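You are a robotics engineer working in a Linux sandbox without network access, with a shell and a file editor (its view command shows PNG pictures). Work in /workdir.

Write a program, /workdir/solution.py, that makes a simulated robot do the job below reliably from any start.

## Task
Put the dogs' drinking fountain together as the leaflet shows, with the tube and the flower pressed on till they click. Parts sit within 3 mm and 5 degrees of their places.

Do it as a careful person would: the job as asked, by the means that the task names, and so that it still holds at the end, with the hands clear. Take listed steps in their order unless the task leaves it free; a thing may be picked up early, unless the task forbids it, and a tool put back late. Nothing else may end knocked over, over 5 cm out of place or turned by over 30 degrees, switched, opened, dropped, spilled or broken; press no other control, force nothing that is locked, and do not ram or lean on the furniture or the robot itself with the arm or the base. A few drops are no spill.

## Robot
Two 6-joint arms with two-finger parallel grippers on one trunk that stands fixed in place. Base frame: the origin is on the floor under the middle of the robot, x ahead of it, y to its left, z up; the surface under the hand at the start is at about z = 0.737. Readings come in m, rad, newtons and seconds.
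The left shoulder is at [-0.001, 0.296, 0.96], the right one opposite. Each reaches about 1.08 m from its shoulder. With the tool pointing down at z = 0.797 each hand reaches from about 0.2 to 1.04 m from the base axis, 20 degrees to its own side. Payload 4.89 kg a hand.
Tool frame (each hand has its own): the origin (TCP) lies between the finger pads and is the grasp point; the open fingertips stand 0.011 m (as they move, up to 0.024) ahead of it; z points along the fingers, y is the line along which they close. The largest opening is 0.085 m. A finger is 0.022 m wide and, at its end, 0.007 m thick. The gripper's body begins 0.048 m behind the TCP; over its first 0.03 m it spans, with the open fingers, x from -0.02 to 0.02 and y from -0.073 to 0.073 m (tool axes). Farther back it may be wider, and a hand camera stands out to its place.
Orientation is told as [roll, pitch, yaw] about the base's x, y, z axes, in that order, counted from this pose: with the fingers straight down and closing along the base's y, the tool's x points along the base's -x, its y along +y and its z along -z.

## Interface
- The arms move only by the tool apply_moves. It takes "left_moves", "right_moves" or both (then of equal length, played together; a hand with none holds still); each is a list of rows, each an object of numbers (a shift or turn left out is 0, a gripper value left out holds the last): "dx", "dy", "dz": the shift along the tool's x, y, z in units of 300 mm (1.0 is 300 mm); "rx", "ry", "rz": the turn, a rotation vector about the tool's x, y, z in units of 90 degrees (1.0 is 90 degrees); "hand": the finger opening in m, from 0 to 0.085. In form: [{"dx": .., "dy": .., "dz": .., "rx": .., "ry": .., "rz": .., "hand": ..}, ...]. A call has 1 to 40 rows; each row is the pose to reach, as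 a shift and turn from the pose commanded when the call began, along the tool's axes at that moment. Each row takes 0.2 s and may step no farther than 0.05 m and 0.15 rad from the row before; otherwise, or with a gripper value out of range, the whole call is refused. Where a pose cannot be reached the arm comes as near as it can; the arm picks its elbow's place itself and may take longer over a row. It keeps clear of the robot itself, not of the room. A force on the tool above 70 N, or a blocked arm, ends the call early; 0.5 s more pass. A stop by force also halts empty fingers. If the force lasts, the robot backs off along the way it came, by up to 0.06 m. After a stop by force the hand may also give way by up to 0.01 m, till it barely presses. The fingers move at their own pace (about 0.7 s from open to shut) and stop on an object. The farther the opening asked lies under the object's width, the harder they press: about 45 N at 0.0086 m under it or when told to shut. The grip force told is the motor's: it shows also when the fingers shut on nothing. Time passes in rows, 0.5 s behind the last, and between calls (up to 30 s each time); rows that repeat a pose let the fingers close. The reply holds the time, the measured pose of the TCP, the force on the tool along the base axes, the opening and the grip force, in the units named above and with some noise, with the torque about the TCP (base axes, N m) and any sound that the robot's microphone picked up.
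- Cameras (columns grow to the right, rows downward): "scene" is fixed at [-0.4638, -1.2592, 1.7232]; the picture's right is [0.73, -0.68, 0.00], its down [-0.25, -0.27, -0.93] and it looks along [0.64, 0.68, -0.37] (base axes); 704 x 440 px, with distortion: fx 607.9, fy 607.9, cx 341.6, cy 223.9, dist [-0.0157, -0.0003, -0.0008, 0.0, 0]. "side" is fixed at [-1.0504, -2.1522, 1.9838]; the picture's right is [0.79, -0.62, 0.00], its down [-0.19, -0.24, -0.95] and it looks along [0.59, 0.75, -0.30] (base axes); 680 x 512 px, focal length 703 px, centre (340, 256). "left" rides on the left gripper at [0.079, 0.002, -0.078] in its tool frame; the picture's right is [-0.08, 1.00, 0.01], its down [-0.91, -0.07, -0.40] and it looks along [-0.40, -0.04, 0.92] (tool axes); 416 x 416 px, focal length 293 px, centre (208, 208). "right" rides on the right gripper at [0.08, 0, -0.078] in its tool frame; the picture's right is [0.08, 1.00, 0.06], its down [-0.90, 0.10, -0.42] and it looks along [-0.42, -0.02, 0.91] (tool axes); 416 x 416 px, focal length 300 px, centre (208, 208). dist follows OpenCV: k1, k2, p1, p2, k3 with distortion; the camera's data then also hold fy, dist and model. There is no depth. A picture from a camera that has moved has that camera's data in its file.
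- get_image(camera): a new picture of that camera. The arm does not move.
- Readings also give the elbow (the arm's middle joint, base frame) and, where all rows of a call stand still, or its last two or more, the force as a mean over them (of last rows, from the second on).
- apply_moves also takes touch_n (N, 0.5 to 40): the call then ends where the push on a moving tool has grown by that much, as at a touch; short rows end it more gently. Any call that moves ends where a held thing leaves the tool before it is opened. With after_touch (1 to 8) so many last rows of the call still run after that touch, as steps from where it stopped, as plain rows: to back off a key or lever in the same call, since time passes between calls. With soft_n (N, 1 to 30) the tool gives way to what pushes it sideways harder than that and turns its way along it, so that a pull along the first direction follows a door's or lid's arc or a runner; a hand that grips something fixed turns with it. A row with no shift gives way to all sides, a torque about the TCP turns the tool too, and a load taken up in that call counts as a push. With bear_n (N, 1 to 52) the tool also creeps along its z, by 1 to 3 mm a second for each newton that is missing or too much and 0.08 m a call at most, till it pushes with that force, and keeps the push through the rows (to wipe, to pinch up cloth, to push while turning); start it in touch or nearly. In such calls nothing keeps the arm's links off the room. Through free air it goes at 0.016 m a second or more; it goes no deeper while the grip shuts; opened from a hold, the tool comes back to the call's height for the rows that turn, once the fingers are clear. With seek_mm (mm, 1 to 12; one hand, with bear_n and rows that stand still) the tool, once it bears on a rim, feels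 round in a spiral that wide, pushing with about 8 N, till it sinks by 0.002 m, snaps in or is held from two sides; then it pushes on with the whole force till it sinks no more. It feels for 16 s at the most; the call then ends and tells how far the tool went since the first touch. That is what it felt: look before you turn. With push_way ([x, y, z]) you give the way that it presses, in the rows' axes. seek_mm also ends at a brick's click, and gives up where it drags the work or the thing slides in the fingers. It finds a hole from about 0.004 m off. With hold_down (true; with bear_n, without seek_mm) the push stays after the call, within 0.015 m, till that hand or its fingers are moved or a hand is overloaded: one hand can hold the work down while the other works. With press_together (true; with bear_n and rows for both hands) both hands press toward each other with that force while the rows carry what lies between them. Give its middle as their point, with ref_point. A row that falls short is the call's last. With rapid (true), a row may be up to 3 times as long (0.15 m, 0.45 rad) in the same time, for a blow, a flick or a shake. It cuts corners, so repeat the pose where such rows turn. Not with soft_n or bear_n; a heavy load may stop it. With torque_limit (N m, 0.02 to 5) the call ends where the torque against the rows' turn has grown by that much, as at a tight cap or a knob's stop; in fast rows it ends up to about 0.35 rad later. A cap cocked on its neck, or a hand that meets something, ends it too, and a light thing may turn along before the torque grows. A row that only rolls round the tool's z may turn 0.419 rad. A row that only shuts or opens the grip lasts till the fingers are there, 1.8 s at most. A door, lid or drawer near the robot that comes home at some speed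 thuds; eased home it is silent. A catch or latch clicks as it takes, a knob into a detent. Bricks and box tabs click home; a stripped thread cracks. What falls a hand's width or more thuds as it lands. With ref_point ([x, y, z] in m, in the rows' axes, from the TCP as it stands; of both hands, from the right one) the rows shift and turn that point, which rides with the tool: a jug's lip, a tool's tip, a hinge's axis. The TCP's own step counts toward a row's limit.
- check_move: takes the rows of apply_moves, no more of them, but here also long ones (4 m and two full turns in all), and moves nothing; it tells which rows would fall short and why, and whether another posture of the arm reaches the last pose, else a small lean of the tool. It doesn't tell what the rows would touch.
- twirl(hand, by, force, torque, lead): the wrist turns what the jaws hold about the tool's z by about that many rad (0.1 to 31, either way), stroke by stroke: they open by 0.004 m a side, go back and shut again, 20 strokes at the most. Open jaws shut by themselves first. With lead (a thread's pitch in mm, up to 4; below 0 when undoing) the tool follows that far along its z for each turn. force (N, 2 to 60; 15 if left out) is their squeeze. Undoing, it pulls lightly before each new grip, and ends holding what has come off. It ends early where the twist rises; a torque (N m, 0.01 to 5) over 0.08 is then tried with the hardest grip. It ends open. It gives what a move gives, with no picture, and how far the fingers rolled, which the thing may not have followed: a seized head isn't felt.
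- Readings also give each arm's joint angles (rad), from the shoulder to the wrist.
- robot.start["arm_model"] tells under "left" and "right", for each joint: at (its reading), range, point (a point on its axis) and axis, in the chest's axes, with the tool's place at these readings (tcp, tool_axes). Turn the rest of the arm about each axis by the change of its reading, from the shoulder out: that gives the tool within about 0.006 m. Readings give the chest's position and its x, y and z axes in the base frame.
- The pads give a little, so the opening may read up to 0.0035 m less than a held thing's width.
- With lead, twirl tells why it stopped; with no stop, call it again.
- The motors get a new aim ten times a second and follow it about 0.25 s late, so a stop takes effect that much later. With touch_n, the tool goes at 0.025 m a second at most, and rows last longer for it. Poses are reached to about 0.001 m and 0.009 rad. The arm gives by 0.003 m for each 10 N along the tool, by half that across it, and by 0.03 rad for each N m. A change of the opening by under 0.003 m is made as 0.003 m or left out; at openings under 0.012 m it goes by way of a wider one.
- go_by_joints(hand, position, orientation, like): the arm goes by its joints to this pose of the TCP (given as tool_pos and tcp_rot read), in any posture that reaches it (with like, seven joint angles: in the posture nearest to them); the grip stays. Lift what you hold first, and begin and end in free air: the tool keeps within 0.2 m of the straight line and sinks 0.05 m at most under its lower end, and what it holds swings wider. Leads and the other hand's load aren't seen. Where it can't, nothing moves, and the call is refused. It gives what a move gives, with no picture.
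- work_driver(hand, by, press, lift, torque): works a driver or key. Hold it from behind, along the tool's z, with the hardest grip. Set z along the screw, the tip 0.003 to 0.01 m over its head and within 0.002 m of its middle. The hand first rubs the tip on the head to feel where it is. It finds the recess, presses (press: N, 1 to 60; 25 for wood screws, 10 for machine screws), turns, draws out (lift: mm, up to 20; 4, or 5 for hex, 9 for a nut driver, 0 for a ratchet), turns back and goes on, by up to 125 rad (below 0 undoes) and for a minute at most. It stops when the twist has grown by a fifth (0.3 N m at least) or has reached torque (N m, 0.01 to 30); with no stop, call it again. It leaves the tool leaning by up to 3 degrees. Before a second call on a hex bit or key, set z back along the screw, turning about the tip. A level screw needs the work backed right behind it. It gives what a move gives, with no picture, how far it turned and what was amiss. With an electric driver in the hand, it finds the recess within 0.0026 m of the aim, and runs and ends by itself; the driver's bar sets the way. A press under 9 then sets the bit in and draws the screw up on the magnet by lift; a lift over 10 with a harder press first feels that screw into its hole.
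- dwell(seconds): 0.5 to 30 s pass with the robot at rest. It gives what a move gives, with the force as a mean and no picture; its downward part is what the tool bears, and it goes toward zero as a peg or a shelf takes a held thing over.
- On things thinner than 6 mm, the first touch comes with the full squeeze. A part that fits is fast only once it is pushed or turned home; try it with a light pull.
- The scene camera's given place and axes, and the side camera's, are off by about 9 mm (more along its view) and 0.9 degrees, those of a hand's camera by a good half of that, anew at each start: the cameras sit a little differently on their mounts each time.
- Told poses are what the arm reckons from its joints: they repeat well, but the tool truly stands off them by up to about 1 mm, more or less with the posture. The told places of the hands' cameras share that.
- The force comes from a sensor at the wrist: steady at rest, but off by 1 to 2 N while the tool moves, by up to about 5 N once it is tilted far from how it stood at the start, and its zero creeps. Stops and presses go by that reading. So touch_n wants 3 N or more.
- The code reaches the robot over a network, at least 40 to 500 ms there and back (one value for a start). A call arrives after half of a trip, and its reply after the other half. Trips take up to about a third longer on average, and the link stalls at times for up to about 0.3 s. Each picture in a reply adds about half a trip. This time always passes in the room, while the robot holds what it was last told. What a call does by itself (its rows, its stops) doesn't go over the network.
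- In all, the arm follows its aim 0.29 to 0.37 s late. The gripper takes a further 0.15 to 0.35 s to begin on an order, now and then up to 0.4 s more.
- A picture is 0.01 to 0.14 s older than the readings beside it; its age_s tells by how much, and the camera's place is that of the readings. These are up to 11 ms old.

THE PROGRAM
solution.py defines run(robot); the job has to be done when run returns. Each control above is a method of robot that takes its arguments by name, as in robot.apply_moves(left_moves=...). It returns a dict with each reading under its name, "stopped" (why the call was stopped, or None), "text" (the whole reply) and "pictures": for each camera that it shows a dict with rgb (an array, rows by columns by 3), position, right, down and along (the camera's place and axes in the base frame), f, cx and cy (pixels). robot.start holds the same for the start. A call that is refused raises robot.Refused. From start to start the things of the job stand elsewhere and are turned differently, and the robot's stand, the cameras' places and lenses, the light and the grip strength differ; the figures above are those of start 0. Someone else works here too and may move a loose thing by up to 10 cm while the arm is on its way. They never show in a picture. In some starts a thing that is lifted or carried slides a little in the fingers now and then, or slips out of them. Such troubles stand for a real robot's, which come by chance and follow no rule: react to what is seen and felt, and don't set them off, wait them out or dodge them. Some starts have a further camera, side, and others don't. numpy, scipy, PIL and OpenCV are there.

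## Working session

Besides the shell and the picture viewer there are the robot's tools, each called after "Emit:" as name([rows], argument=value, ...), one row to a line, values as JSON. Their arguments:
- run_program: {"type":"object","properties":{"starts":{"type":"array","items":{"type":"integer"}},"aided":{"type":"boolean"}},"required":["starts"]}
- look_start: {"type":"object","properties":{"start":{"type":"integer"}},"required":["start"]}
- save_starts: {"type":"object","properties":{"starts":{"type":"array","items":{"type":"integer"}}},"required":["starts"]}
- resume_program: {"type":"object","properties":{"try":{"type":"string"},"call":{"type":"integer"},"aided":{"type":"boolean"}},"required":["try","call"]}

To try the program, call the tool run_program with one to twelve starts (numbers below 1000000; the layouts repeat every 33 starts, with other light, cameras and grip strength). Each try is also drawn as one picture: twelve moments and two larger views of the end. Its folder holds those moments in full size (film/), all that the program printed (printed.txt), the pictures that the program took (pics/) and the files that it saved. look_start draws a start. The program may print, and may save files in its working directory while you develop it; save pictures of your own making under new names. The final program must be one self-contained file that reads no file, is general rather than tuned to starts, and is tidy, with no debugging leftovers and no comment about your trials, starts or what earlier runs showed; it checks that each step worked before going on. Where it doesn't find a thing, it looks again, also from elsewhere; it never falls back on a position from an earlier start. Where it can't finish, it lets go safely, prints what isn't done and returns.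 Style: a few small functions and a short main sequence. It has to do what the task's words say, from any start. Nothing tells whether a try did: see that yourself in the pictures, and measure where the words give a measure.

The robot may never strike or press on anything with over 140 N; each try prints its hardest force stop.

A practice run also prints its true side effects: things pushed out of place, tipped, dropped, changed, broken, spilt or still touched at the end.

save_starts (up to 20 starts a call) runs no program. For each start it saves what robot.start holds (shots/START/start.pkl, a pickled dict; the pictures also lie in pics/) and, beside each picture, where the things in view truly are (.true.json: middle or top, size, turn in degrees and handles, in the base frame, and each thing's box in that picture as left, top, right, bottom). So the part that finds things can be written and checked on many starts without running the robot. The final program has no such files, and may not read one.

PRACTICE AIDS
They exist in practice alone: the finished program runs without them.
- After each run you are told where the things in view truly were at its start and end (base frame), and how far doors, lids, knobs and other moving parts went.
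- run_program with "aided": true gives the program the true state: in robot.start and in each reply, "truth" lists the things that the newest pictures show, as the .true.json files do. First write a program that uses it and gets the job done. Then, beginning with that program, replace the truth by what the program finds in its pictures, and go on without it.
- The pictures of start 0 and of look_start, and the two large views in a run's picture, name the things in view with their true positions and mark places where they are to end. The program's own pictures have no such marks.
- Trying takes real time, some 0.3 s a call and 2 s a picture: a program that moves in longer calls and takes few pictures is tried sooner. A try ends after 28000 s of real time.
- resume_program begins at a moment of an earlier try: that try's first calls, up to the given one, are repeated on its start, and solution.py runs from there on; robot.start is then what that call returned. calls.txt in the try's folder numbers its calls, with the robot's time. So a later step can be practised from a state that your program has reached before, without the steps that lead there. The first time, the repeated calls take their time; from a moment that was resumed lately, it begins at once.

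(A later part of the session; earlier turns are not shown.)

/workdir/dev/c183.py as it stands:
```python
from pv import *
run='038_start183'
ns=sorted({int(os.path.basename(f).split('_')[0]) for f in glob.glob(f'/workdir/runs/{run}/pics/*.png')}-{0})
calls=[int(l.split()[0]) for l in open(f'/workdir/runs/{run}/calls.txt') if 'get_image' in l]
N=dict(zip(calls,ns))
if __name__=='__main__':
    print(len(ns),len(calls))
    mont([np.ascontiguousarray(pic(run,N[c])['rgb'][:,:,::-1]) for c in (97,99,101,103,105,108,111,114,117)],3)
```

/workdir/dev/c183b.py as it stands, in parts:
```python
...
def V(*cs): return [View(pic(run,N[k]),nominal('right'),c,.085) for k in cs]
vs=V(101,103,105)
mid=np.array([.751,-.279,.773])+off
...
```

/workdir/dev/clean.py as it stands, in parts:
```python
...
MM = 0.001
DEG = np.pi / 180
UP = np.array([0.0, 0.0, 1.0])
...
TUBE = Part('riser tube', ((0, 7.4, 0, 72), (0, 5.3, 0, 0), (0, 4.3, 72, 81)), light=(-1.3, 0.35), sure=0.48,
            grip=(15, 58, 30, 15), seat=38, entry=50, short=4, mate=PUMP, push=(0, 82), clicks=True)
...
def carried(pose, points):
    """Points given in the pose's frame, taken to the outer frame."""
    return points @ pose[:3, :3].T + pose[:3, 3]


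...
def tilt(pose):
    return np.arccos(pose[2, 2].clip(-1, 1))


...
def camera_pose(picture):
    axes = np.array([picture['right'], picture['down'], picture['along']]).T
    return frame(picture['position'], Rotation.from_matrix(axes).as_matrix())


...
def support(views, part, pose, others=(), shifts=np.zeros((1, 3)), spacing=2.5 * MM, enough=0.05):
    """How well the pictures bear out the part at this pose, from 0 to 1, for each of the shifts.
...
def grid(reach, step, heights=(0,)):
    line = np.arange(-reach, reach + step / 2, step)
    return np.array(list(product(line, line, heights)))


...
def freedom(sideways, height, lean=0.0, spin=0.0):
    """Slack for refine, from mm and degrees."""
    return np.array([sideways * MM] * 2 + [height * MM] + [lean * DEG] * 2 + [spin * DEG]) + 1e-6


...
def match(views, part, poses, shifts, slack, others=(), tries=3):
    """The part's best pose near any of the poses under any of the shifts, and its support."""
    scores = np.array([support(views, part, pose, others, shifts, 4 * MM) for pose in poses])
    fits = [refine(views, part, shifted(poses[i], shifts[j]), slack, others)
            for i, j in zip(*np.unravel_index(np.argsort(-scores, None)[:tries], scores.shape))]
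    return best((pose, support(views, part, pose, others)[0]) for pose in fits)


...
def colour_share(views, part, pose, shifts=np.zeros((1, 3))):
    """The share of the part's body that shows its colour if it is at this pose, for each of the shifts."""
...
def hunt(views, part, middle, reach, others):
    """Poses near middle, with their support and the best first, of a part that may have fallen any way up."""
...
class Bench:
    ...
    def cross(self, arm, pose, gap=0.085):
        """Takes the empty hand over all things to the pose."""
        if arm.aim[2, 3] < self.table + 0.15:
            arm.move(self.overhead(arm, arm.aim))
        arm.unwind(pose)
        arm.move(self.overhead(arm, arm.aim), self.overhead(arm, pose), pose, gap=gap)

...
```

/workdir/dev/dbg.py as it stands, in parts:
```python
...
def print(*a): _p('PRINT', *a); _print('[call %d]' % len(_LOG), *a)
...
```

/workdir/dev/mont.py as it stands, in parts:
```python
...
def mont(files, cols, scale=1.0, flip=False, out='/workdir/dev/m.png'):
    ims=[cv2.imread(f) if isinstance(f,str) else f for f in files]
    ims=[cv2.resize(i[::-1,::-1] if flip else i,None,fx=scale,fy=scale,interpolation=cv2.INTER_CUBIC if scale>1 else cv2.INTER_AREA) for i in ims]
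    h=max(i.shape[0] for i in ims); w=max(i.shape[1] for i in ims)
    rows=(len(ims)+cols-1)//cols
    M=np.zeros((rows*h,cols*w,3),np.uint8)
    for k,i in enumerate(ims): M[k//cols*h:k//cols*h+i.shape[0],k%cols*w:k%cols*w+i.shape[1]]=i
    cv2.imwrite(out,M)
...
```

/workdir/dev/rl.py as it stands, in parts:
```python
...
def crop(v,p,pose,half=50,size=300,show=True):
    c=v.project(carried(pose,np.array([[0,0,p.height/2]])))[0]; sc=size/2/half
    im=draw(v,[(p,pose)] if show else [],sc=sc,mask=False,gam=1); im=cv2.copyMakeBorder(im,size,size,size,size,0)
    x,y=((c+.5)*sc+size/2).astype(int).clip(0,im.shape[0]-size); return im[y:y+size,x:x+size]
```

View /workdir/dev/m.png

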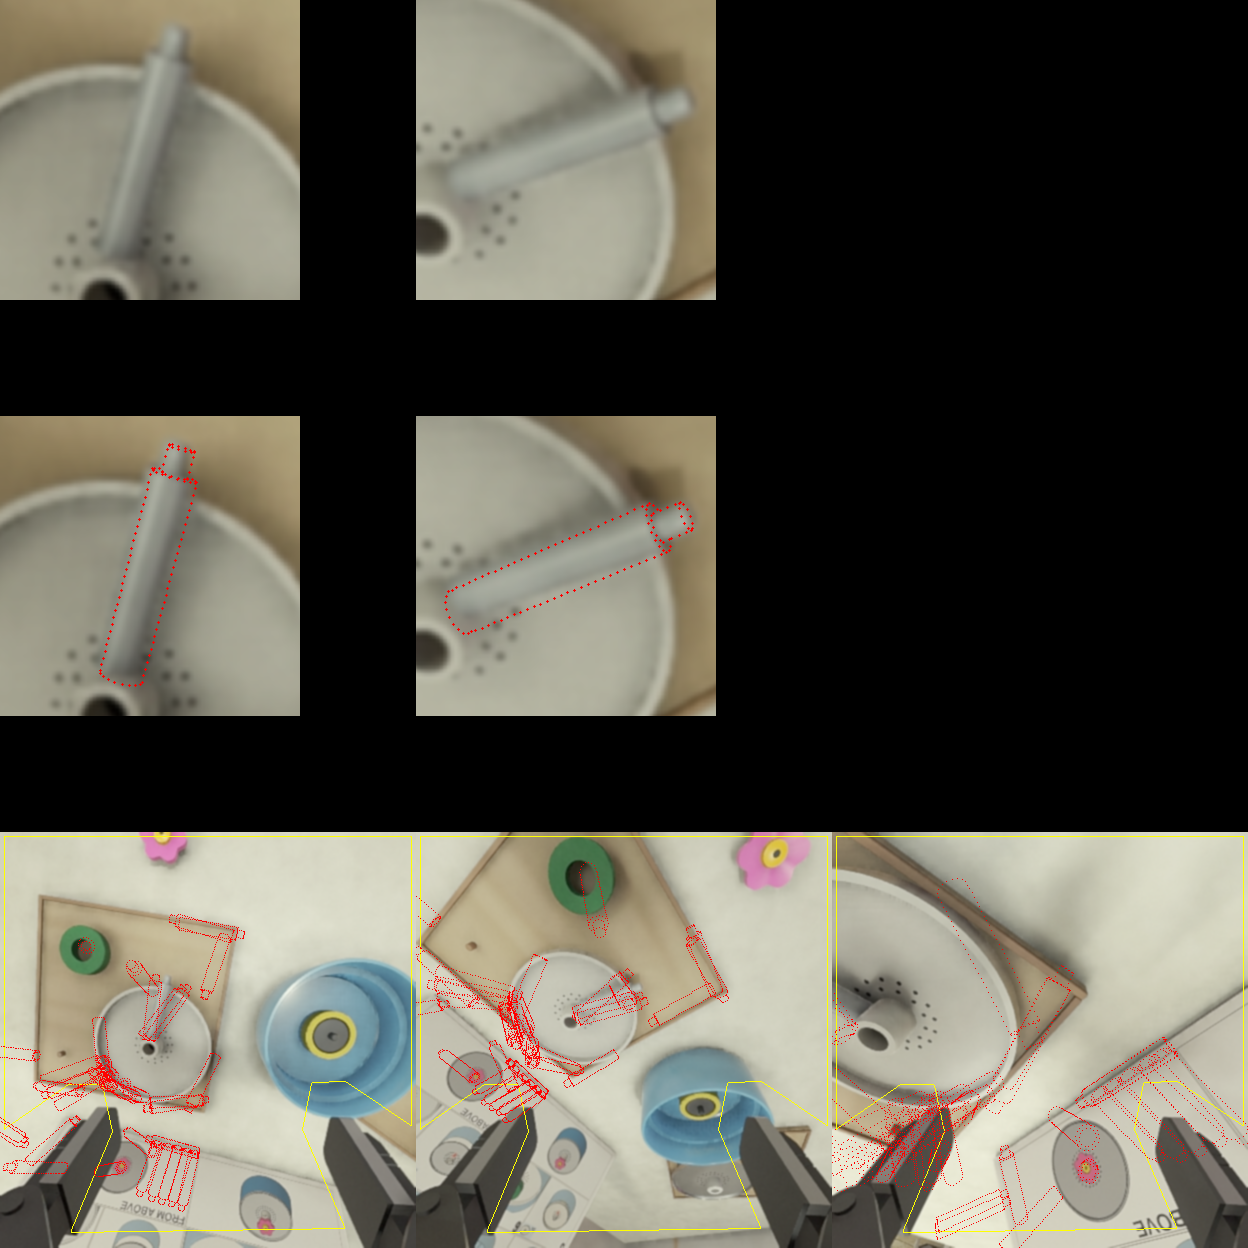

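```bash
cd /workdir/dev; sed -i 's/V(101,103,105)/V(99,101,103)/' c183b.py; python c183b.py; cat > c183c.py <<'E'
from c183b import *
# aim points of consecutive triples
cams={k:camera_pose(pic(run,N[k])) for k in calls if k>96 and k<700}
ks=list(cams); i=0
while i<len(ks)-2:
    A=np.zeros((3,3));B=np.zeros(3)
    for k in ks[i:i+3]:
        P=np.eye(3)-np.outer(cams[k][:3,2],cams[k][:3,2]);A+=P;B+=P@cams[k][:3,3]
    x=np.linalg.solve(A,B); e=max(np.linalg.norm(np.cross(x-cams[k][:3,3],cams[k][:3,2])) for k in ks[i:i+3])
    if e<.004: print(ks[i:i+3],(x*1000).round(),'far' if np.linalg.norm(x-cams[ks[i]][:3,3])>.33 else '','<<<<' if np.linalg.norm(x-mid)<.04 else '',end='; '); i+=3
    else: print('\n',ks[i],end=' '); i+=1
E
python c183c.py
```

```text
[ 0.76 -0.07  0.75]
true [ 791.72 -283.44  766.06] [-0.97  0.15  0.17] 80.23313114859877 0.2901346113982075 [np.float64(0.19), np.float64(0.29), np.float64(0.29)] col [np.float32(0.87), np.float32(0.87), np.float32(0.87)]
slid [0.16 0.14 0.18 0.2 ] coarse [0.26]
35.754889726638794
0.47 [ 884.08 -253.11  754.67] 90 137
0.36 [ 998.94 -332.02  772.77] 62 254
0.34 [ 879.65 -253.44  760.62] 79 132
0.33 [ 752.48 -268.93  769.77] 89 11
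0.31 [ 678.21 -425.28  759.47] 92 164
0.3 [ 922.47 -361.75  770.6 ] 61 191
0.28 [ 935.42 -375.25  760.64] 78 209
0.0 [ 736.34 -235.16  768.25] 104 46
[ 0.76 -0.07  0.75]

 97 [99, 101, 103] [ 784. -218.  749.] far ; [105, 108, 111] [ 887. -250.  751.]  ; [114, 117, 120] [ 944. -377.  751.]  ; [123, 126, 129] [ 769. -272.  777.]  <<<<; [132, 135, 138] [ 647. -236.  753.]  ; [141, 143, 145] [760. -69. 753.] far ; [147, 150, 153] [ 642. -249.  789.]  ; [156, 159, 162] [ 688. -189.  759.]  ; [165, 168, 171] [ 835. -201.  785.]  ; [174, 177, 180] [ 742. -230.  779.]  ; [184, 187, 190] [894.  33. 756.]  ; [193, 195, 197] [766. 191. 746.] far ; [199, 202, 205] [691. 103. 752.]  ; [208, 211, 214] [805.  38. 772.]  ; [217, 220, 223] [691. 160. 763.]  ; [226, 229, 232] [763. 313. 749.]  ; [236, 238, 240] [ 814. -366.  748.] far ; [242, 245, 248] [ 753. -283.  771.]  <<<<; [251, 254, 257] [ 871. -252.  779.]  ; [260, 262, 264] [ 586. -325.  750.] far ; [266, 269, 272] [ 671. -445.  763.]  ; [275, 278, 281] [ 633. -404.  752.]  ; [284, 287, 290] [ 686. -209.  767.]  ; [294, 296, 298] [621.  43. 747.] far ; [301, 303, 305] [ 717. -144.  827.]  ; [307, 310, 313] [744. -38. 810.]  ; [317, 320, 323] [785.  42. 764.]  ; 
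 327 
 331 [333, 335, 337] [ 735. -263.  748.] far <<<<; [339, 342, 345] [ 883. -251.  757.]  ; [348, 351, 354] [ 742. -237.  766.]  ; [357, 360, 363] [ 760. -270.  779.]  <<<<; [366, 369, 372] [ 649. -236.  752.]  ; [375, 377, 379] [760. -70. 752.] far ; [381, 384, 387] [ 648. -245.  797.]  ; [390, 393, 396] [ 688. -194.  759.]  ; [400, 403, 406] [830.  14. 765.]  ; [410, 413, 416] [ 838. -203.  780.]  ; [419, 422, 425] [ 841. -186.  766.]  ; [429, 431, 433] [765. 190. 746.] far ; [435, 438, 441] [691. 102. 754.]  ; [444, 447, 450] [686. 152. 763.]  ; [454, 456, 458] [ 814. -366.  747.] far ; [460, 463, 466] [ 951. -385.  756.]  ; [469, 472, 475] [ 929. -367.  775.]  ; [478, 480, 482] [ 586. -324.  751.] far ; [484, 487, 490] [ 635. -404.  751.]  ; [493, 496, 499] [ 673. -445.  762.]  ; [503, 505, 507] [620.  43. 746.] far ; [509, 512, 515] [682. 109. 771.]  ; 
 519 
 523 [525, 527, 529] [ 722. -272.  748.] far <<<<; [531, 534, 537] [ 884. -252.  756.]  ; [540, 543, 546] [ 755. -273.  765.]  <<<<; [549, 552, 555] [ 685. -203.  754.]  ; [558, 561, 564] [ 644. -233.  761.]  ; [567, 569, 571] [760. -69. 757.] far ; [573, 576, 579] [ 643. -248.  789.]  ; [582, 585, 588] [ 846. -200.  756.]  ; [591, 594, 597] [ 816. -200.  770.]  ; [600, 603, 606] [ 741. -230.  778.]  ; [610, 612, 614] [765. 191. 747.] far ; [616, 619, 622] [691. 102. 753.]  ; [625, 628, 631] [691. 156. 753.]  ; [635, 637, 639] [ 815. -366.  748.] far ; [641, 644, 647] [ 961. -384.  754.]  ; [650, 653, 656] [ 873. -420.  771.]  ; [659, 661, 663] [ 588. -325.  749.] far ; [665, 668, 671] [ 634. -403.  752.]  ; [674, 677, 680] [ 675. -441.  762.]  ; [684, 686, 688] [621.  44. 746.] far ; [691, 693, 695] [ 715. -134.  837.]  ; 
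```

```bash
cd /workdir/dev; cat > c183d.py <<'E'
from c183b import *
ims=[]
for ks,g in (((123,126,129),(.769,-.272)),((242,245,248),(.753,-.283)),((357,360,363),(.76,-.27)),((540,543,546),(.755,-.273))):
    vs=V(*ks); t2,sc=match(vs,TUBE,cands,grid(.002,.001),freedom(2,2,3),others)
    print('true',carried(t2,.041*UP)*1000,round(tilt(t2)/DEG),round(sc,2),np.array([support([v],TUBE,t2,others)[0] for v in vs]),'col',np.array([colour_share([v],TUBE,t2)[0] for v in vs]),'noise',np.array([v.noise for v in vs]),'slid',support(vs,TUBE,t2,others,np.outer((-12,-6,6,12),MM*t2[:3,2])).mean().round(2))
    F=hunt(vs,TUBE,np.array([*g,T0]),.03,others)
    for p,s in F[:3]: print('   ',round(s,2),carried(p,.041*UP)*1000,round(tilt(p)/DEG))
    if ks[0]==242: ims+=[crop(v,TUBE,t2,90,400,sh) for sh in (0,1) for v in vs]
ims+=[np.ascontiguousarray(pic(run,N[k])['rgb'][:400,:400,::-1]) for k in (327,519,303)]
mont(ims,3)
E
python c183d.py
```

```text
[ 0.76 -0.07  0.75]
true [ 750.93 -279.42  772.96] 81 0.49 [0.53 0.34 0.44] col [0.87 0.87 0.87] noise [1.5  1.41 1.48] slid 0.24
    0.45 [ 773.69 -276.46  767.09] 87
    0.41 [ 761.83 -283.06  761.52] 91
    0.39 [ 770.73 -275.07  768.9 ] 76
true [ 750.94 -279.53  772.82] 81 0.47 [0.54 0.35 0.38] col [0.87 0.87 0.87] noise [1.47 1.46 1.47] slid 0.25
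    0.38 [ 767.13 -287.31  766.15] 89
    0.36 [ 751.22 -282.36  761.79] 88
    0.35 [ 763.05 -276.05  768.22] 75
true [ 751.01 -279.53  773.13] 80 0.48 [0.52 0.31 0.44] col [0.87 0.87 0.87] noise [1.54 1.45 1.47] slid 0.25
    0.49 [ 761.81 -278.81  768.44] 97
    0.43 [ 765.17 -274.44  767.  ] 90
    0.43 [ 765.35 -274.64  767.2 ] 89
true [ 750.95 -279.41  772.83] 81 0.47 [0.53 0.31 0.42] col [0.87 0.87 0.87] noise [1.5  1.41 1.5 ] slid 0.25
    0.42 [ 764.01 -276.73  763.33] 91
    0.38 [ 768.31 -276.73  765.87] 89
    0.33 [ 767.54 -286.55  765.6 ] 88
```

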